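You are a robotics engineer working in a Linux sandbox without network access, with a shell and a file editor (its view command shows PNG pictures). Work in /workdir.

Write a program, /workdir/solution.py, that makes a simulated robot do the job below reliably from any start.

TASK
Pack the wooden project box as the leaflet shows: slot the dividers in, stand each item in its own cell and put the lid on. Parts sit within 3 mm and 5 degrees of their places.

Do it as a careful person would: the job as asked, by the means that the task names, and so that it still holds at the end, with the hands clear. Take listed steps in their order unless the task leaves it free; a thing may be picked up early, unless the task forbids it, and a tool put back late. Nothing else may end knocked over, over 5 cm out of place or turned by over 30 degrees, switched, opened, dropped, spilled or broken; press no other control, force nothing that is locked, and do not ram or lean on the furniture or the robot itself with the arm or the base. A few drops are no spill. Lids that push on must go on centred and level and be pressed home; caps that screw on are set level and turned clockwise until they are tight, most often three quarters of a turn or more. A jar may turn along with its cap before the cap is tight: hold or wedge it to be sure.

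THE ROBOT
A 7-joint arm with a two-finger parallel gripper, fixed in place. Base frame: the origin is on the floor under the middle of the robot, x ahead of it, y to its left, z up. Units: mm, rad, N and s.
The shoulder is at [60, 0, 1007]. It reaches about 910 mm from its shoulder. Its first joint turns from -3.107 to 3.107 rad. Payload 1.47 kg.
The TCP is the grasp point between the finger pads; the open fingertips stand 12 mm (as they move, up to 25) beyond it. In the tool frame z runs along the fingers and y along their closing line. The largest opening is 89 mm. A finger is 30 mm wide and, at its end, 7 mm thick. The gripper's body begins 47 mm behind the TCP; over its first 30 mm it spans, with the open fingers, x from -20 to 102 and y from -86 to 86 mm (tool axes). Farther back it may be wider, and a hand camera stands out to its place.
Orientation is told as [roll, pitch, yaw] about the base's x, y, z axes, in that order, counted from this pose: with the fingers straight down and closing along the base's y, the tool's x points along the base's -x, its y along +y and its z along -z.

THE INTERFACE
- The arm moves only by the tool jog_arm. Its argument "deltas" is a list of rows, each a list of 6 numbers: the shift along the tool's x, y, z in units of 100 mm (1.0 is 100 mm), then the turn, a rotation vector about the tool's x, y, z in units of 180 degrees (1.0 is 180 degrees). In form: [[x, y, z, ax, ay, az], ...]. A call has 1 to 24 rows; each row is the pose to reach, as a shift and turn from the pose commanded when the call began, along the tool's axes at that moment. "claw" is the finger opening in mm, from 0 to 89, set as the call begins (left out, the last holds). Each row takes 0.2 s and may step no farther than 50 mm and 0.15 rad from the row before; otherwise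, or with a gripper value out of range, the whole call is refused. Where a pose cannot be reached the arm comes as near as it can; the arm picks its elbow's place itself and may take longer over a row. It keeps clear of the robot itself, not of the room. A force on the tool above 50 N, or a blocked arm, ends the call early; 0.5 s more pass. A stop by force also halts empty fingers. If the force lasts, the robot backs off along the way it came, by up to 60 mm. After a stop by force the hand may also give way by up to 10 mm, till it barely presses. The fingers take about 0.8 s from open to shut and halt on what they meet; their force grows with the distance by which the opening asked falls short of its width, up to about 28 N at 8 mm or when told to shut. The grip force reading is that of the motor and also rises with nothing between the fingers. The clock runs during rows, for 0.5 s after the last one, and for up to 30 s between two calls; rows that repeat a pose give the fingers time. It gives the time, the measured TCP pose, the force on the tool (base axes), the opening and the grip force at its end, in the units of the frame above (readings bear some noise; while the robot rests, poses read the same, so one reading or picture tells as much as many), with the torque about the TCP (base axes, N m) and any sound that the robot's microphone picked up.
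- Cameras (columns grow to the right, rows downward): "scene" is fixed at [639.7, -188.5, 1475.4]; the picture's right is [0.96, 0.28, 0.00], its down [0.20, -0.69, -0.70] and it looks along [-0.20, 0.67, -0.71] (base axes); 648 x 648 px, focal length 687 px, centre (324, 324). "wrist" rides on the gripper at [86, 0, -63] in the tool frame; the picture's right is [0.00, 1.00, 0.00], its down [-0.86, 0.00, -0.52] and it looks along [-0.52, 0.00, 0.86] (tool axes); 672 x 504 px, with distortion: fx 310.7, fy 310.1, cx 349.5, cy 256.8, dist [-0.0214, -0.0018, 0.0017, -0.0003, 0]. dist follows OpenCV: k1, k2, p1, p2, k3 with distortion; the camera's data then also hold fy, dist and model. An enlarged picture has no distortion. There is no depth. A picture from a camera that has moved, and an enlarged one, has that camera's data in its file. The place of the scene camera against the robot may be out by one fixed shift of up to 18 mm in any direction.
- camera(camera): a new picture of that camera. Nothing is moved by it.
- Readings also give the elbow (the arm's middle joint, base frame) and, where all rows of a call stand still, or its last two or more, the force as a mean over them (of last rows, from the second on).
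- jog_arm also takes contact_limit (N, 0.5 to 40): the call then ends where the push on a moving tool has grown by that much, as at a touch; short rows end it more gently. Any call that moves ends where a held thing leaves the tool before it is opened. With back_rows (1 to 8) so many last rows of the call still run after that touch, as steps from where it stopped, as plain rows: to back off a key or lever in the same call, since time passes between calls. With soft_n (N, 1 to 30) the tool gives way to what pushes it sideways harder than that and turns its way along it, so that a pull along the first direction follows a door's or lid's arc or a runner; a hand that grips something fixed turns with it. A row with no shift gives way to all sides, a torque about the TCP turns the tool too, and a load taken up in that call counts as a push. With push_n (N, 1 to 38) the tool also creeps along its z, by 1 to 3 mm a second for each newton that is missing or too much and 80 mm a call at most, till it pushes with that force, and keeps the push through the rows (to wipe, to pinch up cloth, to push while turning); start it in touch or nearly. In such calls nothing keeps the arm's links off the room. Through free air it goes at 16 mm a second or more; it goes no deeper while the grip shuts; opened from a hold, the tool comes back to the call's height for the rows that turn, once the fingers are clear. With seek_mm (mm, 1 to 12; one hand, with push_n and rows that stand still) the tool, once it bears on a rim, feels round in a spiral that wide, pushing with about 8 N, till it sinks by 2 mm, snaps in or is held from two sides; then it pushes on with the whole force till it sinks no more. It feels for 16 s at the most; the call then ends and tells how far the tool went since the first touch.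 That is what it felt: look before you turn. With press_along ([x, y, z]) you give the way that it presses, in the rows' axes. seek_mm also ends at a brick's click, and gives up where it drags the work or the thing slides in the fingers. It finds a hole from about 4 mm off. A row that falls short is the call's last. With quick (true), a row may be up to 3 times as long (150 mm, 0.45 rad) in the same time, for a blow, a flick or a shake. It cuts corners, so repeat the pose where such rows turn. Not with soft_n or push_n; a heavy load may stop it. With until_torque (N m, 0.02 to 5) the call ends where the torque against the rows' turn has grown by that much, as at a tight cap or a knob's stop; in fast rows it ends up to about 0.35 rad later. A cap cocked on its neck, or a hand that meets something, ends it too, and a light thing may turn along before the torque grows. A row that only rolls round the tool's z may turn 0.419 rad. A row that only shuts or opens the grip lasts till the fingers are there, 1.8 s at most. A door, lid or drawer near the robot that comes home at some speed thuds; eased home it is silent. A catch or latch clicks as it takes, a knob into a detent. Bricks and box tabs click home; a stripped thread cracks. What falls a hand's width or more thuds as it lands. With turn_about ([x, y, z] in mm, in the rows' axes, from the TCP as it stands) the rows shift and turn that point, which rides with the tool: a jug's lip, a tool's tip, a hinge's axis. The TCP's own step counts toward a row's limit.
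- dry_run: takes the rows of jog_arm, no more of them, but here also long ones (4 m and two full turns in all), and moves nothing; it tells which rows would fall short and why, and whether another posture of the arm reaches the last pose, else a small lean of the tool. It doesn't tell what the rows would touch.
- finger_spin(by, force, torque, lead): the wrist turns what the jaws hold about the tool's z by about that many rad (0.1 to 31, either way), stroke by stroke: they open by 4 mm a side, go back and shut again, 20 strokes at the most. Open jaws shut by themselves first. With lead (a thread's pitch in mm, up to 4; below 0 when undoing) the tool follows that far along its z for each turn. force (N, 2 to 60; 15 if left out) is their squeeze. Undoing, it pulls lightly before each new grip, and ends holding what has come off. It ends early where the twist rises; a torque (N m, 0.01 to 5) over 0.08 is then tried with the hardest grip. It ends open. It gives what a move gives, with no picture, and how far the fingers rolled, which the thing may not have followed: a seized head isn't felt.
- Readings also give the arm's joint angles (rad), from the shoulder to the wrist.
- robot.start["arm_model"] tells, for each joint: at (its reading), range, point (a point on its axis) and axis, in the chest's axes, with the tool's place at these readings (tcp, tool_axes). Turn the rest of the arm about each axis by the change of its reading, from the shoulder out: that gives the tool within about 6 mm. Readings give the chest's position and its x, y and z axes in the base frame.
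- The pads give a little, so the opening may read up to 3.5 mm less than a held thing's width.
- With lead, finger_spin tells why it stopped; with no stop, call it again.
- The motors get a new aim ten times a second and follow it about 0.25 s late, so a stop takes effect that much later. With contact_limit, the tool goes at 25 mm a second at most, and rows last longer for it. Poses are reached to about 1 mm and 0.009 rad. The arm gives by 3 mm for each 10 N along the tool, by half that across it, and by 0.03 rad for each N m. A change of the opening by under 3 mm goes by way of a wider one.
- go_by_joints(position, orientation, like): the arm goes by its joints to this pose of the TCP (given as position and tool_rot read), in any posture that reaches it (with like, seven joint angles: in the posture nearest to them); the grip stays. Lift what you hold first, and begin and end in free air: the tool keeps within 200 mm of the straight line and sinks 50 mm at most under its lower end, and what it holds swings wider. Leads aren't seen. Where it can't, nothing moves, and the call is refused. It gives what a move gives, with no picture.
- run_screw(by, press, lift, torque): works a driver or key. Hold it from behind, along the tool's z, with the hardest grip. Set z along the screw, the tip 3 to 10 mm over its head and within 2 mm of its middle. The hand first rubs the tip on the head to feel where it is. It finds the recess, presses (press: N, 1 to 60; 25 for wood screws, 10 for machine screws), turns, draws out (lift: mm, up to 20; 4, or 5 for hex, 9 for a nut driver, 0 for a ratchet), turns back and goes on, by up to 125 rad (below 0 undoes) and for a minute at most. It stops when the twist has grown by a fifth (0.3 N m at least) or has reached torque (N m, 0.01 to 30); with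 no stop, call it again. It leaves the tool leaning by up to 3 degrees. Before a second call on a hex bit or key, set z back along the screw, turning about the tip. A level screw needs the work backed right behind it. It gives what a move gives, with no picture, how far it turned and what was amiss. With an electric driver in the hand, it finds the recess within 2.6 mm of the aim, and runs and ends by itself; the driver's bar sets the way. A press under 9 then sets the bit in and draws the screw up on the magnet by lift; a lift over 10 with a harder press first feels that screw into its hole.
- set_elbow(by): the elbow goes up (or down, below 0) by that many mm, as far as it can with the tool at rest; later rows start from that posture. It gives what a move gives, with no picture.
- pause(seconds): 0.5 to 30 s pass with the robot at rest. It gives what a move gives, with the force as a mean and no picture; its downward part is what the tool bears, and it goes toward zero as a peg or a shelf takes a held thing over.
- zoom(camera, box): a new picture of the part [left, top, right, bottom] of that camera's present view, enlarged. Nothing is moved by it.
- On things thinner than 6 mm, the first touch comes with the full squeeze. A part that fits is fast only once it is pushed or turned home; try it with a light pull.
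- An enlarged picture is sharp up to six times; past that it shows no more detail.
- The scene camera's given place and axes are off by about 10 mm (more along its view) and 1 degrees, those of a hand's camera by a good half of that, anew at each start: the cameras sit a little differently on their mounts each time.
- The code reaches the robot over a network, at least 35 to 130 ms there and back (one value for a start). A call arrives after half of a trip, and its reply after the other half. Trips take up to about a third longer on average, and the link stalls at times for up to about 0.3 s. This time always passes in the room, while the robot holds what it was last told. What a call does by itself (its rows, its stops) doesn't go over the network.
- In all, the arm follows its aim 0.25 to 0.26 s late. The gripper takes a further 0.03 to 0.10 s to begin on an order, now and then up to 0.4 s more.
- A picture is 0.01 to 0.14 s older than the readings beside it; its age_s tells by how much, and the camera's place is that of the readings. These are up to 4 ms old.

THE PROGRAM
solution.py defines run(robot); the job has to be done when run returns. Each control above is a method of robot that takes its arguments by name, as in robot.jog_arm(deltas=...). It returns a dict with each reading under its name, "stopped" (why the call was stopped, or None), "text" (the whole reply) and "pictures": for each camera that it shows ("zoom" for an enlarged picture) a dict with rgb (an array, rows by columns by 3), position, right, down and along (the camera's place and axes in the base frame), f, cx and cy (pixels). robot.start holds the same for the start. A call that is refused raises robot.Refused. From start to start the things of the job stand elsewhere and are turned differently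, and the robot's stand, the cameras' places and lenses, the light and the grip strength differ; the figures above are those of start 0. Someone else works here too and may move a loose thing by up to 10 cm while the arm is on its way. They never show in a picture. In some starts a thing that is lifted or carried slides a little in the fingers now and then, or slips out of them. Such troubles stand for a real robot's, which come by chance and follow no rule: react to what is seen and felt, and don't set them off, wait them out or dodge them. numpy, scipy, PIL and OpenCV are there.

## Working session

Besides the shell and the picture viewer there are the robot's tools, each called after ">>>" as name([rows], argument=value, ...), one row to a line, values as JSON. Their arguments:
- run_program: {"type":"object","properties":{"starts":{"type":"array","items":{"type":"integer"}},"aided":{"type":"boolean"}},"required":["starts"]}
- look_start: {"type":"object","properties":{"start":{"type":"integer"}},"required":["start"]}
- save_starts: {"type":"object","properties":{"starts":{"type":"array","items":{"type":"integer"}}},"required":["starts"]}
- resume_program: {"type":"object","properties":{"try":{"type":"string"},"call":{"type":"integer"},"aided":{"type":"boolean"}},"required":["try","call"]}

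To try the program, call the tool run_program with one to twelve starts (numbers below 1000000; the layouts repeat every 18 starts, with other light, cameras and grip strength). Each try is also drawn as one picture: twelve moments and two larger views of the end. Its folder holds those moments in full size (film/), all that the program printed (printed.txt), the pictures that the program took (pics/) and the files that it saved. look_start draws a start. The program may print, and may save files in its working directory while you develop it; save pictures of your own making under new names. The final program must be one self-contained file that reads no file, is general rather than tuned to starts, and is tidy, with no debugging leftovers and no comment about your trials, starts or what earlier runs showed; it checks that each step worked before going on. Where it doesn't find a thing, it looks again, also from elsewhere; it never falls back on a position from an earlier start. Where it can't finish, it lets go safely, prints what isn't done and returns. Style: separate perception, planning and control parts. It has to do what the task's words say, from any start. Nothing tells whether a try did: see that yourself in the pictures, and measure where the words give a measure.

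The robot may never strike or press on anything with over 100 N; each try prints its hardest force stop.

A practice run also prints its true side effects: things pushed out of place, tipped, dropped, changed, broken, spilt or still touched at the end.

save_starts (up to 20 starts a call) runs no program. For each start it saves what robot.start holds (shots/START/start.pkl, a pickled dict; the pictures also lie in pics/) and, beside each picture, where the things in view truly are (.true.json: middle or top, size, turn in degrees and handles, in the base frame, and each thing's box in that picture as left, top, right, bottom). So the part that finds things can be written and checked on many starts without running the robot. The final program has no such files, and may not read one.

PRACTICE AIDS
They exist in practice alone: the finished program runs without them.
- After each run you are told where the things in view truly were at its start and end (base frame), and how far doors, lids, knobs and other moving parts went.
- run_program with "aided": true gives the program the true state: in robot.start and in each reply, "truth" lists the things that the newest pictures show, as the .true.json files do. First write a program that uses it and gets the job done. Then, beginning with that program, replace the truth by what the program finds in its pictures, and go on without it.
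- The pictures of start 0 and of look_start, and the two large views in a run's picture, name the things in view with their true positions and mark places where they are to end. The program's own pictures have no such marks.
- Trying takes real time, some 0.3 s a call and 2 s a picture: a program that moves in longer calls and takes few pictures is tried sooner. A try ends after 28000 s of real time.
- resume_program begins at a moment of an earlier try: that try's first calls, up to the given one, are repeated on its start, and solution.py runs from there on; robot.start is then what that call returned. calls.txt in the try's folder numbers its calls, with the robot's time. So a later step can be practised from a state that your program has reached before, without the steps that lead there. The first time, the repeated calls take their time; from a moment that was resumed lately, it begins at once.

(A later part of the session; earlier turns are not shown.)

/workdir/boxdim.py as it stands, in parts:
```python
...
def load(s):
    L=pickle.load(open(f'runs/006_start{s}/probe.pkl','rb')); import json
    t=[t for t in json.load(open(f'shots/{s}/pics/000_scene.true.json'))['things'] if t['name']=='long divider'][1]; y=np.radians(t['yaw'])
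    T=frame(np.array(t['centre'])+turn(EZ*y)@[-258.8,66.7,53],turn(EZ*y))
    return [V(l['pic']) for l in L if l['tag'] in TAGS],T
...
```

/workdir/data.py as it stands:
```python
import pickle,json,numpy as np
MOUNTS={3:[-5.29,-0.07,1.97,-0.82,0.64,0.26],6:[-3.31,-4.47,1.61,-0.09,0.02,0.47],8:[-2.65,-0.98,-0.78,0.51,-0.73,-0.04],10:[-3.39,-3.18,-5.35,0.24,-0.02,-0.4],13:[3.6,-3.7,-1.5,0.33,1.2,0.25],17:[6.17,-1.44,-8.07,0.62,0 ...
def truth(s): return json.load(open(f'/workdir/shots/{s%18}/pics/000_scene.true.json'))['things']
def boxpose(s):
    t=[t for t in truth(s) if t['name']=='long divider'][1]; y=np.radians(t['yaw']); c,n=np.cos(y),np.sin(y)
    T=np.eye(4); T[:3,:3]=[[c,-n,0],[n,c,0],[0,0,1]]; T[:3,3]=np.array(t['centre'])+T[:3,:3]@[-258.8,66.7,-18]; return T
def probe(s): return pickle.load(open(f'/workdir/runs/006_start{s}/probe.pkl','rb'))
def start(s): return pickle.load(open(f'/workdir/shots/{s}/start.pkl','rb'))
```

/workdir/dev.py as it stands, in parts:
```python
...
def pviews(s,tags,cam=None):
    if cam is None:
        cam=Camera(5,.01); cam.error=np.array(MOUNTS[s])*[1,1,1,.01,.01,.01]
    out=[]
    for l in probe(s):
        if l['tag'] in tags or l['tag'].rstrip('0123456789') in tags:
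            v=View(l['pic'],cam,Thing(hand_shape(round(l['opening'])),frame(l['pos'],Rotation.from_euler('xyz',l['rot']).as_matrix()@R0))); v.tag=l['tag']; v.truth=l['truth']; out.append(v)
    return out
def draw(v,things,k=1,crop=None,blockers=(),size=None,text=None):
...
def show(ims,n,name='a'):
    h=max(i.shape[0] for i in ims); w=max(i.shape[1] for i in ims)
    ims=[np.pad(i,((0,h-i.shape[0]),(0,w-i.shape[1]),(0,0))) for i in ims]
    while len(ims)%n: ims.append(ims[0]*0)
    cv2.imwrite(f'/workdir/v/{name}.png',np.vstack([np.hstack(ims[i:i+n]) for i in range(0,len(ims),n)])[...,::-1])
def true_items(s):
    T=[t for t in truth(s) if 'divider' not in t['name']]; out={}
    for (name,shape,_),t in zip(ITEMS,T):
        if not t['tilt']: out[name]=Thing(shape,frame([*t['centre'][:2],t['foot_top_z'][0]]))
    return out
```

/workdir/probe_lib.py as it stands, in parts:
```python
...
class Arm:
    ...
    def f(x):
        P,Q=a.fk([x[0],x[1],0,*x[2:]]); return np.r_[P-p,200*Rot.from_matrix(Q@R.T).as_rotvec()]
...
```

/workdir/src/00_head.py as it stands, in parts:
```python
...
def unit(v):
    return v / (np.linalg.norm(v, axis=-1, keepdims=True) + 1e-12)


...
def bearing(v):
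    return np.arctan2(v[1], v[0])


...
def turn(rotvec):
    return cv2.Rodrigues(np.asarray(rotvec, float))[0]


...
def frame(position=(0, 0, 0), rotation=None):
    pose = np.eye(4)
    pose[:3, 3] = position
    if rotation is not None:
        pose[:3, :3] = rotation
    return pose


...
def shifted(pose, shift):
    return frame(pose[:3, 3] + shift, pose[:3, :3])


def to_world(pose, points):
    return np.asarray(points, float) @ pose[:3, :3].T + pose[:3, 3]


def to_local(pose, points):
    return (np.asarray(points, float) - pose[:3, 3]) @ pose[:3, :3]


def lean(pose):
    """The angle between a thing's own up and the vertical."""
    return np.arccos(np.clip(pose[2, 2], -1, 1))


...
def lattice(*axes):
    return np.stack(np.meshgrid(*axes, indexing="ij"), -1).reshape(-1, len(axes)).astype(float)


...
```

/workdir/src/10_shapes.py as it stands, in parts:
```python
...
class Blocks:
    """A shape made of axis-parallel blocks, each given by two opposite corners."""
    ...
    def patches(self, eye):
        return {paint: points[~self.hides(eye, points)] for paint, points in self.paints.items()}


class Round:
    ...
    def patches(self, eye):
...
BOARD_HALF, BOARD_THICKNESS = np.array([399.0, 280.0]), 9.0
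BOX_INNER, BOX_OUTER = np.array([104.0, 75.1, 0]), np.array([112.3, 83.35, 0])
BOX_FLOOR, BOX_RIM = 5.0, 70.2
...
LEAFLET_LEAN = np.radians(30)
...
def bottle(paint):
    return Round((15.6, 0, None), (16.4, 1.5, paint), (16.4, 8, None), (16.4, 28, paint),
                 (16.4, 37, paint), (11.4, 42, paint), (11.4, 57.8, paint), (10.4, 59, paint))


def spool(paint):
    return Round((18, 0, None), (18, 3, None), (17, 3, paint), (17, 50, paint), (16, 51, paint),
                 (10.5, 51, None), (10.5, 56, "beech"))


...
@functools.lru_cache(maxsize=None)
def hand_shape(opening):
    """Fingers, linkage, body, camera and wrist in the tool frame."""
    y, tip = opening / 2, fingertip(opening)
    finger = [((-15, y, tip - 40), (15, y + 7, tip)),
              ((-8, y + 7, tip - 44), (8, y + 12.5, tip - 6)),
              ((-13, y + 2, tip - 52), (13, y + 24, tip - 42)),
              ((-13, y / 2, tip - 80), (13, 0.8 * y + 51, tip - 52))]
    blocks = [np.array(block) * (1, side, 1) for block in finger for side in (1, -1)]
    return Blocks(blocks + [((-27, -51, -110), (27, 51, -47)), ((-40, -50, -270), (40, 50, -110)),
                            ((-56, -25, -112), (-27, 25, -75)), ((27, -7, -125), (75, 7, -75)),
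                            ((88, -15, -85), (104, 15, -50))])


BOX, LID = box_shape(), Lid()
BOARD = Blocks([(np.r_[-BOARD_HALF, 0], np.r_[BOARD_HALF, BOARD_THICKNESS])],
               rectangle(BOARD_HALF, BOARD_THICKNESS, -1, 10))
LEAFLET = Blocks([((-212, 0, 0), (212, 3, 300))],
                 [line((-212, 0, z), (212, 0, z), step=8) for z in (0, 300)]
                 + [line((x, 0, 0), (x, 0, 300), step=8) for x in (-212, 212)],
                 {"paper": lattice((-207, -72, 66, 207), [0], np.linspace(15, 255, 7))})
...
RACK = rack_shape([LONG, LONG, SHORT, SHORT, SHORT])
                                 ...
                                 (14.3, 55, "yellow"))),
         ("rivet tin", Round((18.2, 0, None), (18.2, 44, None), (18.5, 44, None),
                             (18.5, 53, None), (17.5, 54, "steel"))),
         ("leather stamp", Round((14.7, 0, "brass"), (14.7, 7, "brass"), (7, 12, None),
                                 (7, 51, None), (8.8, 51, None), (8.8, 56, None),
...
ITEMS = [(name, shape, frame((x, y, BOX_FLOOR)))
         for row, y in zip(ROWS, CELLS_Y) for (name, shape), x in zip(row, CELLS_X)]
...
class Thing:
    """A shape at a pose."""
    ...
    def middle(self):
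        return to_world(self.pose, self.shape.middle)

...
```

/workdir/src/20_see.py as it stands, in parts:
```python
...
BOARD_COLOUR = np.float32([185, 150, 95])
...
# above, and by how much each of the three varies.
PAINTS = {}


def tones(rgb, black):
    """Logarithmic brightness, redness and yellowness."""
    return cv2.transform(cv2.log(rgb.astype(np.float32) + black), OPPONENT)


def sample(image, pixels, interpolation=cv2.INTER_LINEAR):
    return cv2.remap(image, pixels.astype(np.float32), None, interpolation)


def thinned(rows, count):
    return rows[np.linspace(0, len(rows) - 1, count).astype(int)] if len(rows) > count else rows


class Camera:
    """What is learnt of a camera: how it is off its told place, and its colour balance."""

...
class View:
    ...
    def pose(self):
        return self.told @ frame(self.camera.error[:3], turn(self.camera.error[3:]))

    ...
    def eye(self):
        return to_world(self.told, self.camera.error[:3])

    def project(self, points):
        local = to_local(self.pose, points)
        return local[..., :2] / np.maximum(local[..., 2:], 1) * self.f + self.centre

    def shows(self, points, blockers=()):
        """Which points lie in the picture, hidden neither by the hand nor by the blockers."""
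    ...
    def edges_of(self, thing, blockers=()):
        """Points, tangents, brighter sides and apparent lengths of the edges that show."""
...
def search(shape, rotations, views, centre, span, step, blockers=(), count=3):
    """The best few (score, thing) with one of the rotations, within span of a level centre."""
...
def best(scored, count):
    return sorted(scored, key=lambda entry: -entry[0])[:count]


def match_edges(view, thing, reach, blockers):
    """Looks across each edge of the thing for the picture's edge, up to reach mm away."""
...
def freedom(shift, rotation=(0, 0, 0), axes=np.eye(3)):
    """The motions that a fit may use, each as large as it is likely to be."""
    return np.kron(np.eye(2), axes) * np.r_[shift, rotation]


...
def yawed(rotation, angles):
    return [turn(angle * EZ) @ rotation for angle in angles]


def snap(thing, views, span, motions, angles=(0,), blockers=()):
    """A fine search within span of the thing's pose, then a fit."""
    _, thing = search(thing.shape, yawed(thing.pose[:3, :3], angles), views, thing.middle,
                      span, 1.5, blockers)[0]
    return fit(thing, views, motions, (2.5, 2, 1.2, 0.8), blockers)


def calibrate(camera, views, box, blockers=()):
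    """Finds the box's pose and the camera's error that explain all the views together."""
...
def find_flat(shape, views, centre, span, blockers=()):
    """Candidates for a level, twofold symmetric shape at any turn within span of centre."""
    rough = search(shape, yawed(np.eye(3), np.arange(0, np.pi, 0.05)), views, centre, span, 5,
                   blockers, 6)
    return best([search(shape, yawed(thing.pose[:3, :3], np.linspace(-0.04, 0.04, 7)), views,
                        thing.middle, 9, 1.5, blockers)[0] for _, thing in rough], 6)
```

```bash
cd /workdir && cat > k.py <<'E'
from dev import *
ims=[]
for s in (6,13):
    cam=Camera(5,.01); V=pviews(s,['box','over'],cam); t=time.time()
    box=Thing(BOX,shifted(boxpose(s),[12,-12,0]))
    for view in V[:6]:
        ray = unit(box.middle - view.eye)
        tries = [snap(Thing(BOX, shifted(box.pose, depth * ray)), [view], 36,
                      freedom([10] * 3, [0.015] * 3), (-0.025, 0, 0.025))
                 for depth in (-8, 0, 8)]
        seen, share = max(tries, key=lambda entry: entry[1])
        print([(round(float(b),2),(a.pose[:3,3]-boxpose(s)[:3,3]).round()) for a,b in tries]); ims.append(draw(view,[seen],.7))
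show(ims,4)
E
python3 k.py | sed 's/np.float64//g'
```

```text
[(0.66, array([-2., -5.,  1.])), (0.65, array([-2., -5.,  1.])), (0.62, array([-2., -5.,  1.]))]
[(0.94, array([3., 1., 4.])), (0.93, array([3., 1., 4.])), (0.45, array([12., -4., -7.]))]
[(0.9, array([4., 0., 2.])), (0.88, array([4., 0., 2.])), (0.46, array([-1.,  1., -7.]))]
[(0.94, array([-2., -5.,  1.])), (0.94, array([-2., -5.,  2.])), (0.47, array([-3., -0., -8.]))]
[(0.9, array([-2., -4.,  3.])), (0.91, array([-2., -4.,  3.])), (0.53, array([-9., -5., -5.]))]
[(0.56, array([-9.,  1.,  8.])), (0.91, array([-7.,  1.,  2.])), (0.48, array([-6., -2., -7.]))]
[(0.61, array([-12.,   1.,  -2.])), (0.61, array([-12.,   1.,  -2.])), (0.6, array([-12.,   1.,  -2.]))]
[(0.93, array([-3., -8.,  1.])), (0.93, array([-3., -8.,  1.])), (0.48, array([  4., -12.,  -5.]))]
[(0.45, array([-3., -6.,  5.])), (0.89, array([-3., -8., -1.])), (0.51, array([-3., -5., -7.]))]
[(0.42, array([-7.,  2.,  5.])), (0.94, array([-9.,  2., -1.])), (0.52, array([-10.,   6.,  -8.]))]
[(0.69, array([-9.,  2.,  1.])), (0.88, array([-9.,  2.,  0.])), (0.55, array([-17.,   1.,  -8.]))]
[(0.91, array([ 1.,  9., -1.])), (0.91, array([ 1.,  9., -1.])), (0.44, array([-2., 14., -8.]))]
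```

View /workdir/v/a.png

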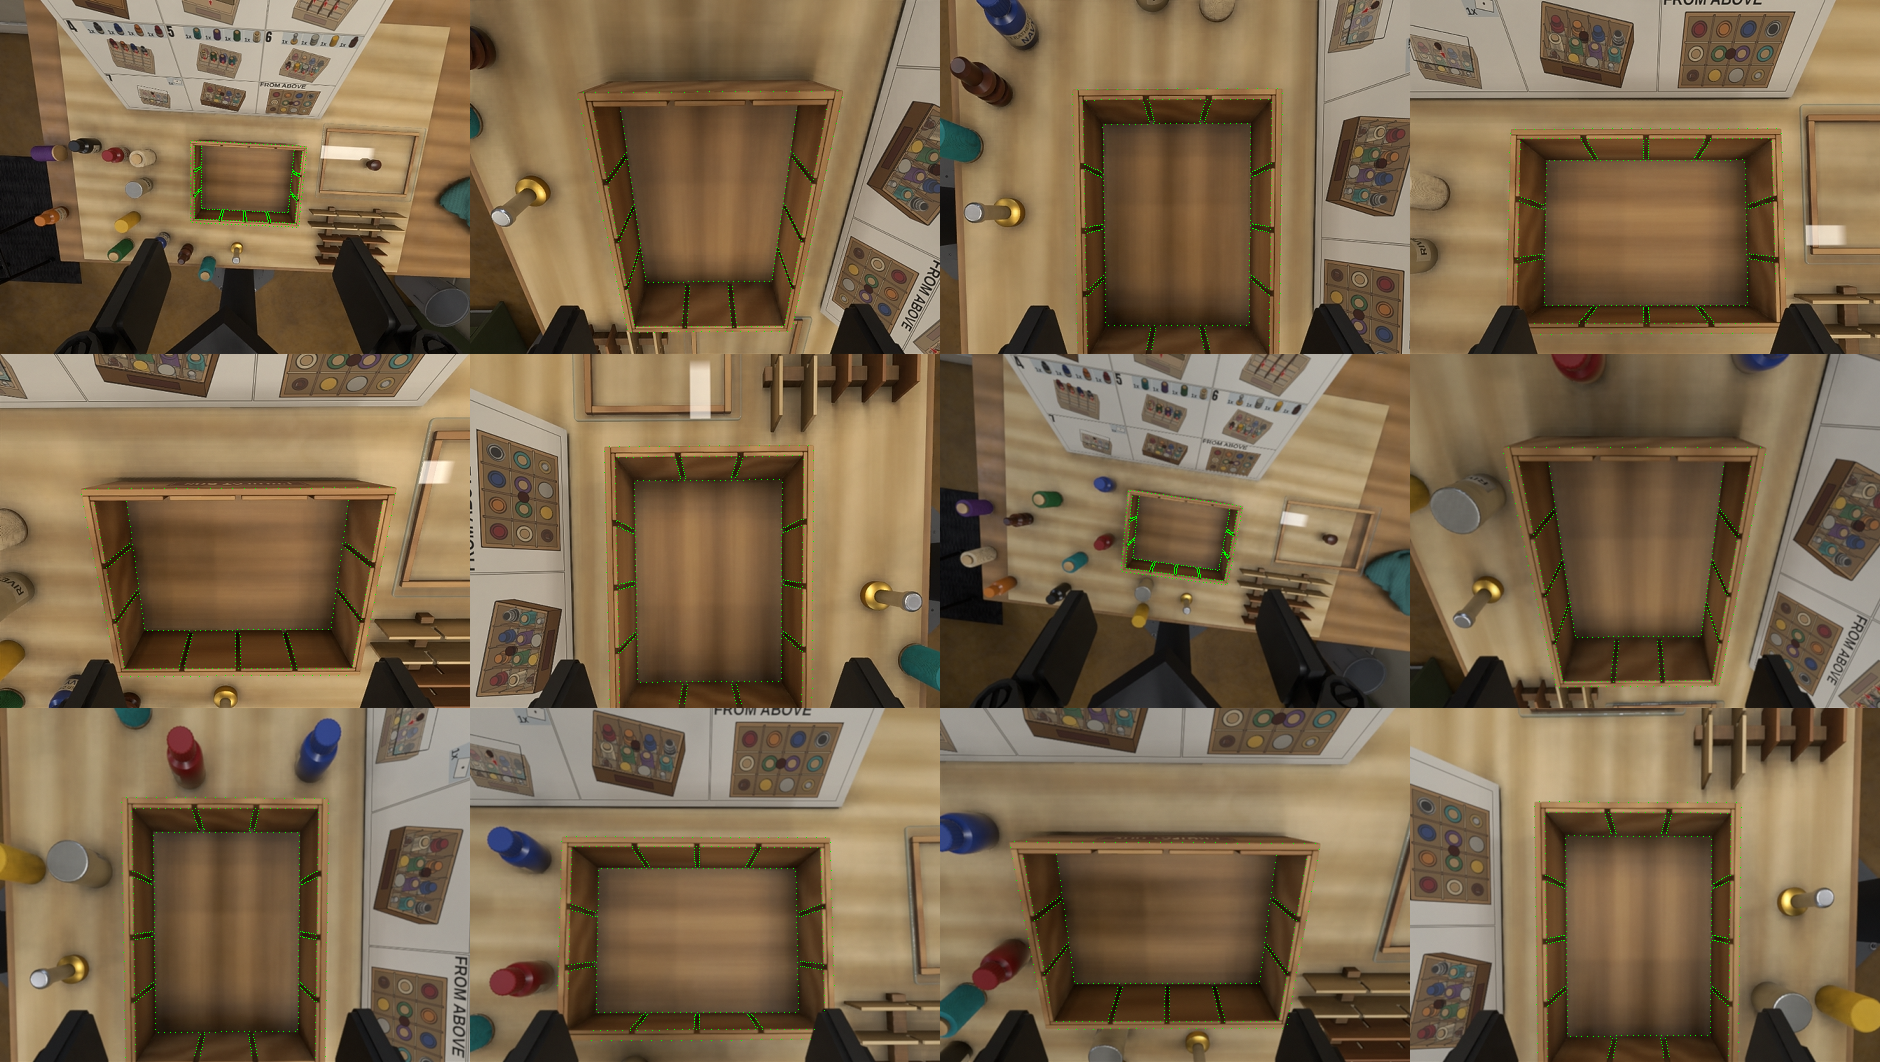

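```bash
cd /workdir && python3 - <<'E'
p='src/10_shapes.py'; s=open(p).read()
s=s.replace('def hand_shape(opening):','def hand_shape(opening, with_camera=False):')
s=s.replace('''    return Blocks(blocks + [((-27, -51, -110), (27, 51, -47)), ((-40, -50, -270), (40, 50, -110)),
                            ((-56, -25, -112), (-27, 25, -75)), ((27, -7, -125), (75, 7, -75)),
                            ((88, -15, -85), (104, 15, -50))])
''','''    blocks += [((-25, -51, -110), (27, 51, -47)), ((-40, -50, -270), (40, 50, -110)),
               ((-56, -25, -112), (-25, 25, -75))]
    if with_camera:
        blocks += [((27, -7, -125), (75, 7, -75)), ((70, -15, -82), (102, 15, -50))]
    return Blocks(blocks)
''')
open(p,'w').write(s)
E
cat > k.py <<'E'
from dev import *
ims=[]
for s in MOUNTS:
  for tags in (['box','over'],['box','over','items','rack']):
    cam=Camera(5,.01); V=pviews(s,tags,cam); t=time.time()
    b=Thing(BOX,shifted(boxpose(s),[12,-12,0]))
    b,sh=calibrate(cam,V,b)
    print(s,b.pose[:3,3]-boxpose(s)[:3,3],np.degrees(bearing(b.pose[:,0])).round(2),cam.error*[1,1,1,100,100,100]-MOUNTS[s],round(sh,2),round(time.time()-t,1))
  pickle.dump((cam.error,b.pose),open(f'v/cal{s}.pkl','wb'))
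  I=true_items(s); o=[]
  for i,(name,shape,_) in enumerate(ITEMS):
        v=pviews(s,[f'close{i}'],cam)
        if v and name in I:
            t,sh=fit(I[name],v,freedom([3,3,0])); o.append(f'{(t.pose[:2,3]-I[name].pose[:2,3]).round(1)}{sh:.2f}')
            if s in (8,13): ims.append(draw(v[0],[t],crop=(t.middle,38),size=320))
  print(' '.join(o))
show(ims,6)
E
python3 k.py
```

```text
3 [-1.11  0.42  0.43] -45.36 [ 0.42  0.04 -0.18  0.01 -0.17  0.6 ] 0.89 1.1
3 [-1.09  0.35  0.52] -45.0 [ 0.02  0.1  -0.37  0.02 -0.01 -0.02] 0.88 1.4
[0.6 0.2]0.79 [ 0.2 -0.5]0.70 [0.4 0.3]0.72 [ 0.1 -0.2]0.74 [0.1 0.3]0.85 [-0.1  0.3]0.76 [-1.4 -1. ]0.60 [0.5 0. ]0.67 [0.4 0.1]0.93 [0.8 0.7]0.63
6 [-1.64  0.66  0.48] -45.22 [ 0.37  0.27 -0.38  0.07 -0.14  0.38] 0.88 1.1
6 [-1.63  0.63  0.49] -44.97 [ 0.01  0.22 -0.49  0.06 -0.01 -0.03] 0.87 1.5
[-0.2  0.2]0.68 [-0.3 -0.3]0.86 [-0.5 -0. ]0.76 [-0.4 -0.1]0.62 [-0.5 -0.5]0.79 [-0.7 -0.4]0.89 [-0.1 -0.1]0.78 [-0.3 -0.2]0.71 [-0.7  0.1]0.95 [-0.5  0.2]0.50
8 [-1.22  0.09  0.33] -45.39 [ 0.31  0.59 -0.17  0.13 -0.13  0.64] 0.87 1.0
8 [-1.22  0.05  0.4 ] -44.99 [-0.16  0.64 -0.4   0.14  0.04 -0.04] 0.85 1.5
[ 0.  -0.3]0.85 [-0.2 -0.5]0.75 [ 0.1 -0.4]0.73 [-0.2  0.3]0.80 [-0.4 -0.4]0.80 [-0.1 -0.9]0.80 [-0.3 -0.2]0.92 [-0.6 -0.6]0.90 [-0.6 -0.9]0.74 [ 0.1 -0.8]0.95 [ 0.4 -0.3]0.61
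10 [-1.17  1.22  0.25] -89.74 [-0.17  0.38  0.28  0.11  0.05 -0.4 ] 0.88 1.0
10 [-1.17  1.25  0.26] -89.94 [-0.36  0.03  0.22 -0.01  0.11 -0.03] 0.86 1.4
[-0.4 -0. ]0.76 [-0.5  0.1]0.76 [-0.3  0.1]0.77 [-0.6  0.1]0.74 [-0.5  0.1]0.83 [-0.4  0.3]0.87 [-0.6  0. ]0.84 [-0.7  0.1]0.74 [-0.7  0.1]0.90 [0.3 1. ]0.49
13 [-0.72  0.29  0.12] -45.43 [ 0.15  0.55  0.08  0.14 -0.04  0.58] 0.87 1.0
13 [-0.68  0.23  0.16] -44.99 [-0.26  0.29  0.01  0.06  0.11 -0.19] 0.85 1.4
[-0.1 -0.5]0.78 [-0.3  0.1]0.83 [0.7 0.2]0.72 [ 0.2 -0.4]0.72 [-0.5 -0.4]0.70 [ 0.1 -0.6]0.85 [ 0.4 -0.6]0.75 [ 0.4 -0.5]0.89 [0.6 0.2]0.78 [-0.3 -0.4]0.95 [0.9 0.3]0.55
17 [-0.81  0.39  0.56] -45.37 [ 0.33  0.54 -0.16  0.14 -0.12  0.52] 0.87 1.0
17 [-0.8   0.37  0.59] -45.0 [-0.1   0.21 -0.21  0.04  0.05 -0.11] 0.86 1.4
[-0.5  0.1]0.84 [-0.5  0.3]0.77 [-0.4  0.1]0.78 [0.2 0.5]0.79 [-0.9  0.6]0.72 [-0.5 -0. ]0.89 [-0.3 -0.3]0.77 [-0.1  0. ]0.88 [0.2 0.3]0.76 [0.  1.3]0.55
```

View /workdir/v/a.png

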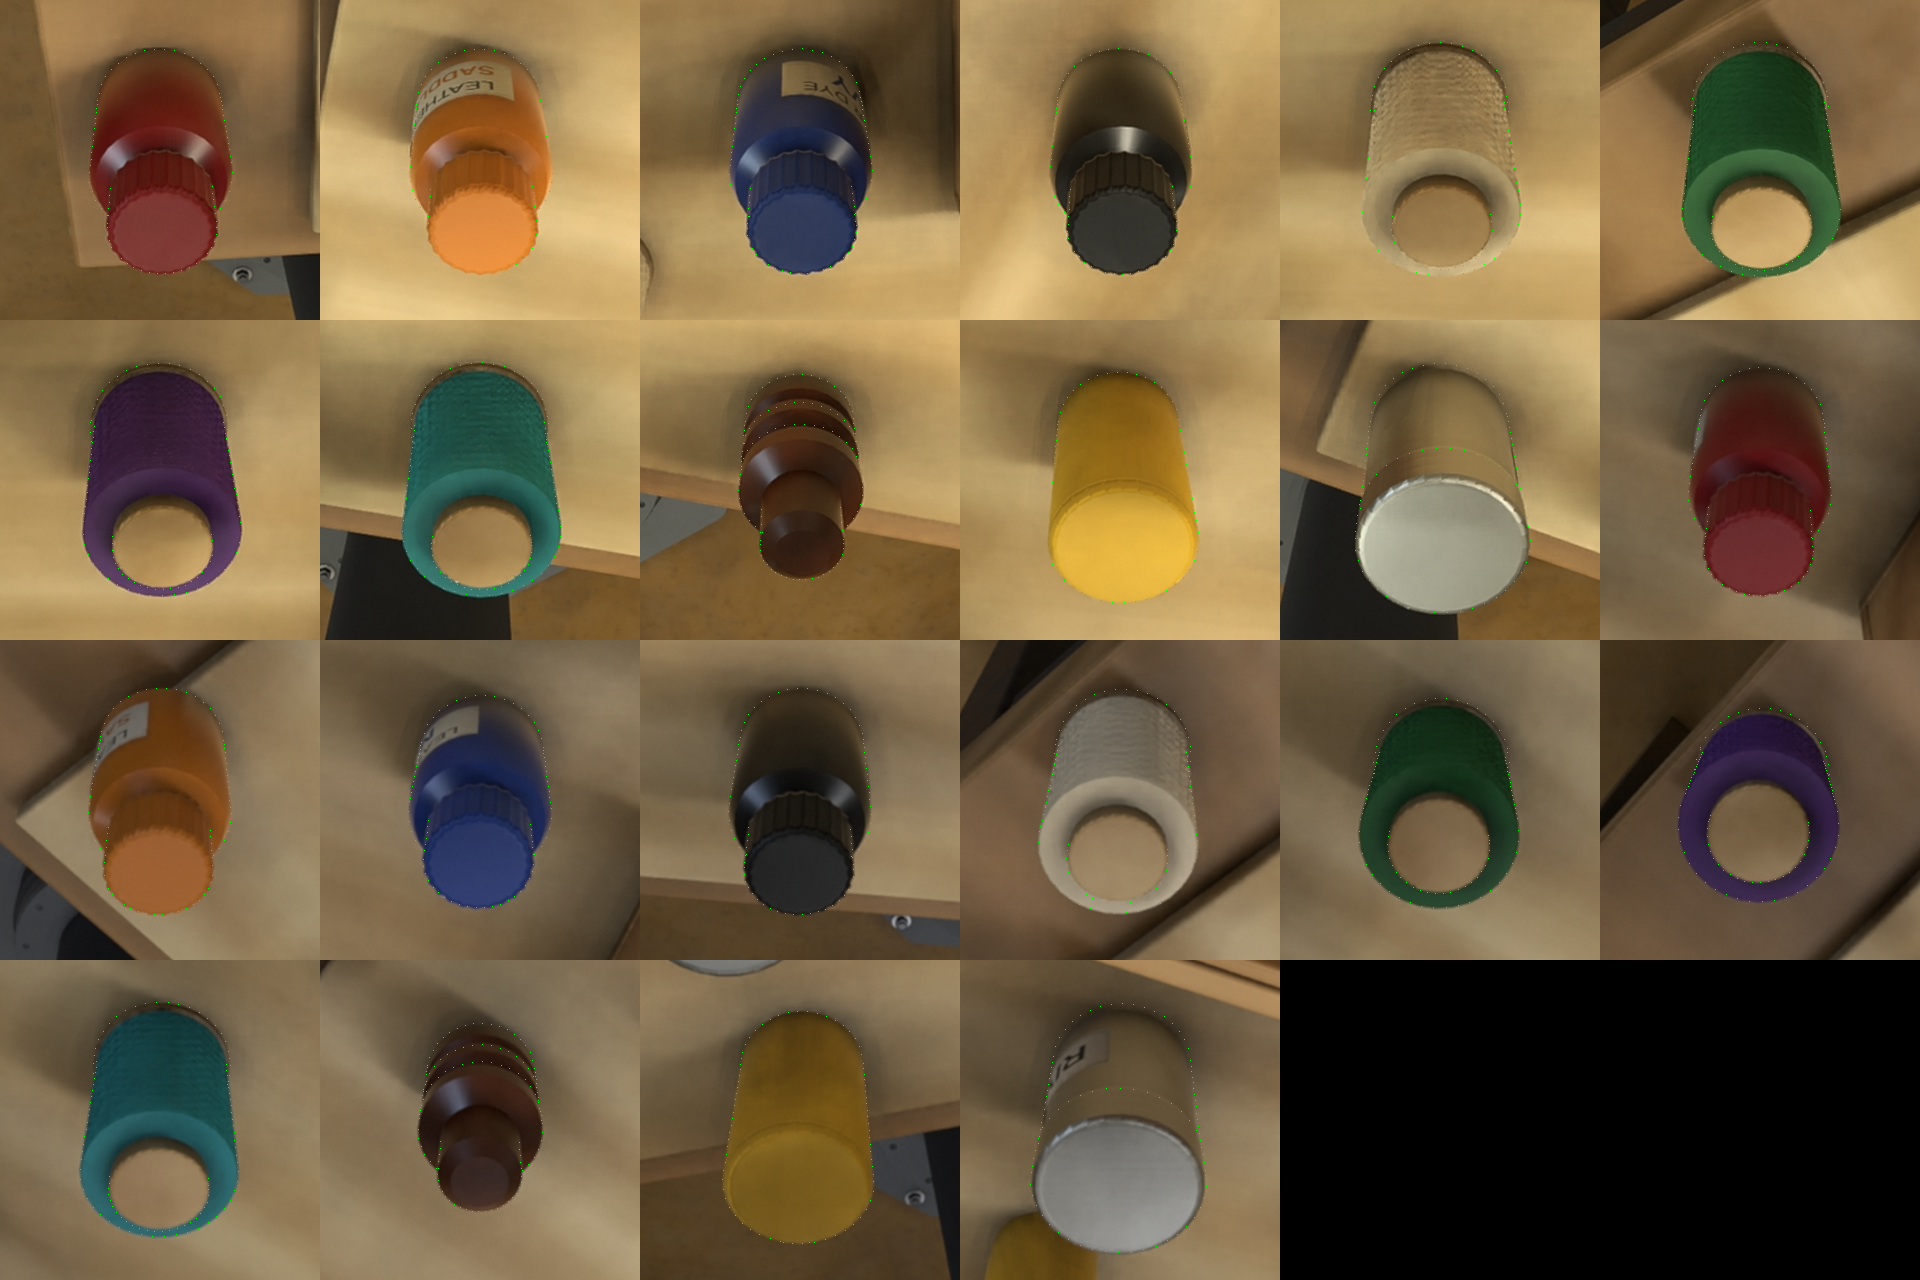

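```bash
cd /workdir && cat >> dev.py <<'E'
def cal(s):
    cam=Camera(5,.01); cam.error,P=pickle.load(open(f'/workdir/v/cal{s}.pkl','rb')); return cam,Thing(BOX,P)
E
cat > k.py <<'E'
from dev import *
import collections
C=collections.defaultdict(list); RES=collections.defaultdict(list)
for s in MOUNTS:
    cam,b=cal(s); V=pviews(s,['box','over','items','rack','lid','close'],cam)
    G=to_world(b.pose,lattice(np.arange(-380,390,20),np.arange(-210,130,20),[0])); cols=[]
    for v in V:
        g=G[v.shows(G,[b])]
        if len(g)>100: cols.append(np.median(sample(v.rgb,v.project(g)[None])[0],0))
    cols=np.array(cols); print(s,np.median(cols,0),cols[:,1])
    gain=BOARD_COLOUR/np.median(cols,0)
    I=true_items(s)
    if s==6: I['leather stamp']=Thing(ITEMS[11][1],frame([347,361,749]))
    I['rack']=Thing(RACK,b.pose@frame([259.5,-129,0])); I['leaf']=Thing(LEAFLET,b.pose@frame([-55,143,0],turn(-EX*LEAFLET_LEAN)))
    for n,t in I.items():
        VV=[v for v in V if v.shows(t.middle[None],[b] if t.shape.is_round else [])[0]]
        if not VV: continue
        t,sh=fit(t,VV,freedom([3,3,0]))
        if not t.shape.is_round: print('  ',n,to_local(b.pose,t.pose[:3,3]),sh)
        for v in VV:
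            for p,X in t.shape.patches(to_local(t.pose,v.eye)).items():
                X=to_world(t.pose,X); X=X[v.shows(X,[b])]
                if len(X): C[p,s].append(tones(sample(cv2.blur(v.rgb,(3,3)),v.project(X)[None])*gain.astype(np.float32),20)[0])
            if t.shape.is_round and v.f>400:
                P,N,o,w,l=match_edges(v,t,1.0,[b]); L=to_local(t.pose,P); T=v.edges_of(t,[b])[1]
                sg=np.sign((N[:,:2]*(P-t.pose[:3,3])[:,:2]).sum(1))
                for a,tt,oo,ww in zip(L,T,o*sg,w):
                    if ww>.3: RES[n.split()[1],abs(tt[2])>.1,round(a[2],1),round(np.hypot(a[0],a[1]),1)].append(oo)
for p in sorted({k[0] for k in C}):
    A=[np.vstack(C[k]) for k in C if k[0]==p]; B=np.vstack(A); m=np.median(B,0)
    print(p,m,(np.percentile(B,84,0)-np.percentile(B,16,0))/2,'starts',np.std([np.median(a,0) for a in A],0))
for n in sorted({k[0] for k in RES}):
  for fl in (0,1):
    print(n,fl,' '.join(f'{k[2]:.0f}/{k[3]:.0f}:{np.median(v):+.1f}' for k,v in sorted(RES.items()) if k[0]==n and k[1]==fl and len(v)>8))
E
python3 k.py
```

```text
3 [157. 126.  83.] [145.  123.5 131.  134.  130.  146.  136.5 125.  126.  116.  130.  137.  126.  122.5 118.  124.  108. ]
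   rack [ 259.56 -127.77    0.  ] 0.6019955833694433
   leaf [-55.86 143.44   0.  ] 0.9082734346596257
6 [157. 128.  88.] [133.  124.  128.  128.  135.  139.5 120.  116.  112.  111.  132.  139.  131.  139.  115. ]
   rack [ 259.58 -128.      0.  ] 0.750988310332953
   leaf [-55.32 143.02   0.  ] 0.8473594929647649
8 [196.  163.  105.5] [153.  157.  163.  165.  170.  159.  173.  145.  156.  158.5 173.  171.  193.  181.  156.5]
   rack [ 259.59 -128.03    0.  ] 0.6365661125545153
   leaf [-56.   142.88   0.  ] 0.874774724406443
10 [149.5 123.   88. ] [128.  120.  128.  123.  123.  132.  127.5 114.  110.  109.  117.  133.  121.  128.  107.5]
   rack [ 259.73 -128.03    0.  ] 0.7342737524999832
   leaf [-55.06 143.     0.  ] 0.9394066427972178
13 [144.  123.5  92. ] [125.  107.  132.5 128.  115.  139.  115.  117.  114.  122.  136.  131.  135.  117.5]
   rack [ 259.67 -127.94    0.  ] 0.6889958053241307
   leaf [-55.31 142.95   0.  ] 0.762568943520047
17 [188. 154. 110.] [151.  130.  166.  163.  166.  154.  142.  166.  152.  140.5 156.  167.  155.  154.  149. ]
   rack [ 259.67 -127.94    0.  ] 0.743850064591209
   leaf [-55.12 142.86   0.  ] 0.6388602123954021
beech [5.1  0.2  0.35] [0.11 0.02 0.03] starts [0.03 0.01 0.01]
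black [4.18 0.1  0.16] [0.28 0.06 0.1 ] starts [0.04 0.02 0.02]
blue [ 4.46 -0.09 -0.26] [0.25 0.11 0.15] starts [0.06 0.02 0.02]
brass [4.88 0.24 0.62] [0.38 0.06 0.09] starts [0. 0. 0.]
cream [5.02 0.15 0.28] [0.21 0.02 0.03] starts [0.07 0.01 0.02]
green [ 4.21 -0.42  0.23] [0.25 0.15 0.05] starts [0.06 0.01 0.01]
maple [4.78 0.21 0.37] [0.29 0.04 0.05] starts [0.06 0.01 0.01]
orange [4.72 0.47 0.62] [0.25 0.06 0.12] starts [0.06 0.02 0.03]
paper [5.32 0.06 0.15] [0.1  0.01 0.01] starts [0.07 0.01 0.01]
purple [ 4.37  0.4  -0.14] [0.19 0.07 0.07] starts [0.01 0.01 0.02]
red [4.4  0.75 0.37] [0.28 0.19 0.07] starts [0.06 0.01 0.02]
rosewood [4.15 0.35 0.36] [0.22 0.09 0.08] starts [0.05 0.01 0.01]
steel [5.19 0.04 0.12] [0.21 0.02 0.03] starts [0.06 0.02 0.02]
teal [ 4.44 -0.64 -0.13] [0.22 0.17 0.07] starts [0.06 0.02 0.01]
walnut [4.19 0.37 0.46] [0.27 0.04 0.05] starts [0.05 0.01 0.01]
yellow [4.72 0.28 0.76] [0.32 0.04 0.1 ] starts [0.1  0.01 0.03]
bottle 0 0/16:-0.2 2/16:+0.0 37/16:-0.6 58/11:+0.0 59/10:+0.0
bottle 1 1/16:-0.1 3/16:+0.0 5/16:+0.0 7/16:-0.1 9/16:-0.3 12/16:-0.5 15/16:-0.4 18/16:-0.4 21/16:-0.4 24/16:-0.3 27/16:-0.1 30/16:-0.1 32/16:-0.2 36/16:-0.2 43/11:+0.2 46/11:+0.4 49/11:+0.4 51/11:+0.2 54/11:+0.1 56/11:+0.1 58/11:+0.0
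slicker 0 1/14:-0.2 9/14:-0.0 17/14:+0.5 22/14:-0.1 28/14:-0.4 35/14:+0.1 56/9:-0.1 59/6:-0.2
slicker 1 2/14:-0.5 5/14:-0.3 8/14:+0.0 18/14:-0.1 21/14:+0.0 29/14:-0.3 32/14:-0.2 34/14:-0.1 42/9:+0.2 46/9:+0.2 48/9:+0.2 52/9:-0.2 54/9:+0.1
spool 0 0/18:-0.1 3/18:-0.6 50/17:+0.1 51/16:+0.1 56/10:-0.3
spool 1 2/18:-0.9 4/17:+0.0 7/17:+0.0 10/17:+0.0 13/17:+0.0 16/17:+0.0 19/17:+0.0 22/17:+0.0 25/17:+0.0 28/17:+0.0 31/17:+0.0 34/17:+0.0 37/17:+0.0 40/17:+0.0 43/17:+0.0 46/17:+0.0 48/17:+0.0 50/16:+0.5 52/10:-0.1 55/10:+0.0
stamp 0 0/15:+0.1 7/15:+0.5 51/9:-0.3 56/9:-0.1
stamp 1 1/15:-0.2 4/15:-0.3 6/15:-0.2 14/7:-0.1 16/7:+0.0 20/7:-0.1 22/7:+0.1 26/7:-0.2 32/7:-0.2 34/7:-0.2 38/7:-0.2 40/7:-0.2 44/7:-0.1 52/9:+0.0
stick 0 1/16:-0.1 53/16:-0.2 55/14:-0.0
stick 1 2/16:-0.2 5/16:-0.2 8/16:-0.2 11/16:-0.3 14/16:-0.3 17/16:-0.3 20/16:-0.2 23/16:-0.2 26/16:-0.2 28/16:-0.2 31/16:-0.2 34/16:-0.2 37/16:-0.1 40/16:-0.1 43/16:-0.1 46/16:-0.1 49/16:-0.1 52/16:-0.1
tin 0 0/18:-0.4 44/18:+0.4 53/18:-0.4 54/18:-0.3
tin 1 2/18:-0.1 4/18:-0.3 7/18:-0.2 10/18:-0.2 13/18:-0.2 16/18:-0.2 19/18:-0.2 22/18:-0.2 25/18:-0.3 28/18:-0.2 31/18:-0.2 34/18:-0.4 37/18:-0.4 40/18:-0.2 42/18:-0.0 46/18:-0.3 48/18:-0.5 52/18:-0.4
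```

```bash
cd /workdir && python3 - <<'E'
p='src/20_see.py'; s=open(p).read()
s=s.replace('PAINTS = {}','''PAINTS = {
    "red": ((4.40, 0.75, 0.37), (0.28, 0.18, 0.08)),
    "orange": ((4.75, 0.48, 0.63), (0.27, 0.07, 0.11)),
    "blue": ((4.46, -0.09, -0.26), (0.27, 0.11, 0.15)),
    "black": ((4.12, 0.09, 0.15), (0.27, 0.06, 0.10)),
    "cream": ((5.02, 0.15, 0.28), (0.22, 0.025, 0.035)),
    "green": ((4.21, -0.42, 0.23), (0.27, 0.15, 0.07)),
    "purple": ((4.37, 0.40, -0.14), (0.25, 0.09, 0.08)),
    "teal": ((4.44, -0.64, -0.13), (0.25, 0.18, 0.08)),
    "yellow": ((4.75, 0.28, 0.77), (0.33, 0.05, 0.11)),
    "brass": ((4.88, 0.24, 0.64), (0.38, 0.06, 0.09)),
    "steel": ((5.19, 0.04, 0.12), (0.25, 0.04, 0.06)),
    "rosewood": ((4.15, 0.36, 0.36), (0.22, 0.09, 0.08)),
    "beech": ((5.10, 0.20, 0.35), (0.22, 0.04, 0.05)),
    "maple": ((4.78, 0.21, 0.37), (0.30, 0.05, 0.06)),
    "walnut": ((4.19, 0.37, 0.46), (0.28, 0.05, 0.06)),
    "paper": ((5.30, 0.06, 0.15), (0.20, 0.04, 0.05)),
}''')
s+='''
def postures(shape):
    """The rotations in which a round item can lie on its side."""
    tips = np.radians(np.arange(80, 101))
    heights = [((shape.middle - shape.skin) @ turn(tip * EY)[2]).max() for tip in tips]
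    return yawed(turn(tips[np.argmin(heights)] * EY), np.arange(20) * np.pi / 10)


class Scene:
    """What is known of the things on the table."""

    def __init__(self):
        self.things = {}

    def __getitem__(self, name):
        return self.things[name]

    def others(self, *names):
        return [thing for name, thing in self.things.items() if name not in names]

    def blockers(self, name, point):
        """The things near the point that could hide the named one."""
        return [thing for thing in self.others(name, "board", "table", "lid", "rack")
                if np.linalg.norm(thing.middle - point) < thing.shape.radius + 70]

    def floor_at(self, point):
        """The height of the table, board or box floor under the point."""
        box, board = self["box"].pose, self["board"].pose
        if (abs(to_local(box, point)[:2]) < BOX_INNER[:2]).all():
            return box[2, 3] + BOX_FLOOR
        on_board = (abs(to_local(board, point)[:2]) < BOARD_HALF).all()
        return board[2, 3] + BOARD_THICKNESS * on_board

    def balance(self, camera, views):
        """Sets the camera's colour balance by the board round the box."""
        ring = to_world(self["box"].pose, lattice(range(-300, 161, 12), range(-200, 121, 12), [0]))
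        colours = [view.rgb[tuple(view.project(ring[view.shows(ring, [self["box"]])])
                                  .astype(int).T[::-1])] for view in views]
        camera.gain = BOARD_COLOUR / np.float32(np.median(np.vstack(colours), axis=0) + 1)

    def find_furniture(self, views):
        """Finds the board under the box and the leaflet behind it."""
        box = self["box"].pose
        _, board = search(BOARD, [box[:3, :3]], views, box[:3, 3] - BOARD.middle, 240, 4)[0]
        self.things["board"], _ = snap(board, views, 6, freedom((3, 3, 0)))
        self.things["table"] = Thing(TABLE, self["board"].pose)
        leaning = box[:3, :3] @ turn(-LEAFLET_LEAN * EX)
        behind = to_world(box, 2 * BOX_OUTER * EY) + leaning @ LEAFLET.middle
        _, self.things["leaflet"] = search(LEAFLET, [leaning], views, behind, 160, 4)[0]

    def find_rack(self, views):
        box = self["box"].pose
        found = [search(RACK, yawed(box[:3, :3], np.arange(4) * QUARTER), views,
                        to_world(box, spot + RACK.middle), 110, 3)[0]
                 for spot in lattice(range(-300, 301, 150), range(-150, 151, 150), [0])]
        return best(found, 1)[0]

    def find_lid(self, views):
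        centre = self["box"].pose[:3, 3] + LID.middle
        return find_flat(LID, views, centre, 480)[0]

    def spots(self, views):
        """Middles of the squares, on and round the board, that the views show."""
        board = self["board"]
        grid = board.middle + lattice(range(-600, 601, 100), range(-600, 601, 100), [30])
        grid = grid[(abs(to_local(board.pose, grid)[:, :2]) < BOARD_HALF + 140).all(1)]
        near = [view.shows(grid + corner) for view in views
                for corner in lattice((-40, 40), (-40, 40), [0])]
        return grid[np.any(near, axis=0)]

    def find_item(self, name, shape, views, rotations):
        """The likeliest few (score, thing) for an item in one of the rotations."""
        found, fixed = [], [self["box"], self["leaflet"]]
        rise = ((shape.middle - shape.skin) @ rotations[0][2]).max()
        for spot in self.spots(views):
            corners = spot + lattice((-50, 50), (-50, 50), [0])
            for floor in {self.floor_at(corner) for corner in corners}:
                found += search(shape, rotations, views, np.r_[spot[:2], floor + rise], 51, 3, count=1)
        return found

'''
open(p,'w').write(s)
p='src/10_shapes.py'; s=open(p).read()
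s=s.replace('''(15.6, 0, None), (16.4, 1.5, paint), (16.4, 8, None), (16.4, 28, paint),
                 (16.4, 37, paint), (11.4, 42, paint), (11.4, 57.8, paint), (10.4, 59, paint))''','''(15.4, 0, None), (16.1, 1.5, paint), (16.1, 8, None), (16.1, 28, paint),
                 (16.1, 37, paint), (11.6, 42, paint), (11.6, 57.8, paint), (10.4, 59, paint))''')
s=s.replace('''(18, 0, None), (18, 3, None), (17, 3, paint), (17, 50, paint), (16, 51, paint),
                 (10.5, 51, None), (10.5, 56, "beech"))''','''(17.7, 0, None), (17.7, 3, None), (17, 3.1, paint), (17, 50.3, paint),
                 (10.4, 51, None), (10.4, 55.7, "beech"))''')
s=s.replace('''(18.2, 0, None), (18.2, 44, None), (18.5, 44, None),
                             (18.5, 53, None), (17.5, 54, "steel")''','''(17.9, 0, None), (18, 53, None), (17.2, 54, "steel")''')
s=s.replace('LEAFLET = Blocks','TABLE = Blocks([((-2000, -2000, -40), (2000, 2000, 0))])\nLEAFLET = Blocks')
open(p,'w').write(s)
E
cat > k.py <<'E'
from dev import *
ims=[]
for s in MOUNTS:
    cam,b=cal(s); V=pviews(s,['over','items'],cam); W=Scene(); W.things['box']=b; t=time.time()
    W.balance(cam,V); W.find_furniture(V); L=lambda t:to_local(b.pose,t.pose[:3,3]).round(1)
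    r=W.find_rack(V); l=W.find_lid(V)
    print(s,L(W['board']),L(W['leaflet']),r[0].round(2),L(r[1]),l[0].round(2),L(l[1]),round(time.time()-t,1))
    lv=pviews(s,['lid'],cam); ld,sh=snap(l[1],lv,6,freedom([3]*3,[.03]*3)); print('   lid',L(ld),np.degrees(lean(ld.pose)).round(1),round(sh,2)); ims+= [draw(v,[ld],crop=(ld.middle,140),size=470) for v in lv]
    I=true_items(s); o=[]; t=time.time()
    for name,shape,_ in ITEMS:
        F=best(W.find_item(name,shape,V,[np.eye(3)]),8); top=F[0]
        sec=[f for f in F if gap(f[1].pose,top[1].pose)[0]>30][0]
        o.append(f"{name[:6]} {top[0]:.2f}/{sec[0]:.2f} {gap(top[1].pose,I[name].pose)[0] if name in I else -1:.0f}")
    print('  ',' | '.join(o),round(time.time()-t,1))
show(ims,4)
E
python3 k.py
```

```text
Traceback (most recent call last):
  File "/workdir/k.py", line 6, in <module>
    r=W.find_rack(V); l=W.find_lid(V)
                        ~~~~~~~~~~^^^
  File "<string>", line 751, in find_lid
  File "<string>", line 687, in find_flat
  File "<string>", line 579, in search
  File "<string>", line 559, in likeness
  File "<string>", line 542, in tally
cv2.error: OpenCV(4.12.0) /io/opencv/modules/imgproc/src/imgwarp.cpp:1713: error: (-215:Assertion failed) dst.cols < SHRT_MAX && dst.rows < SHRT_MAX && src.cols < SHRT_MAX && src.rows < SHRT_MAX in function 'remap'
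```

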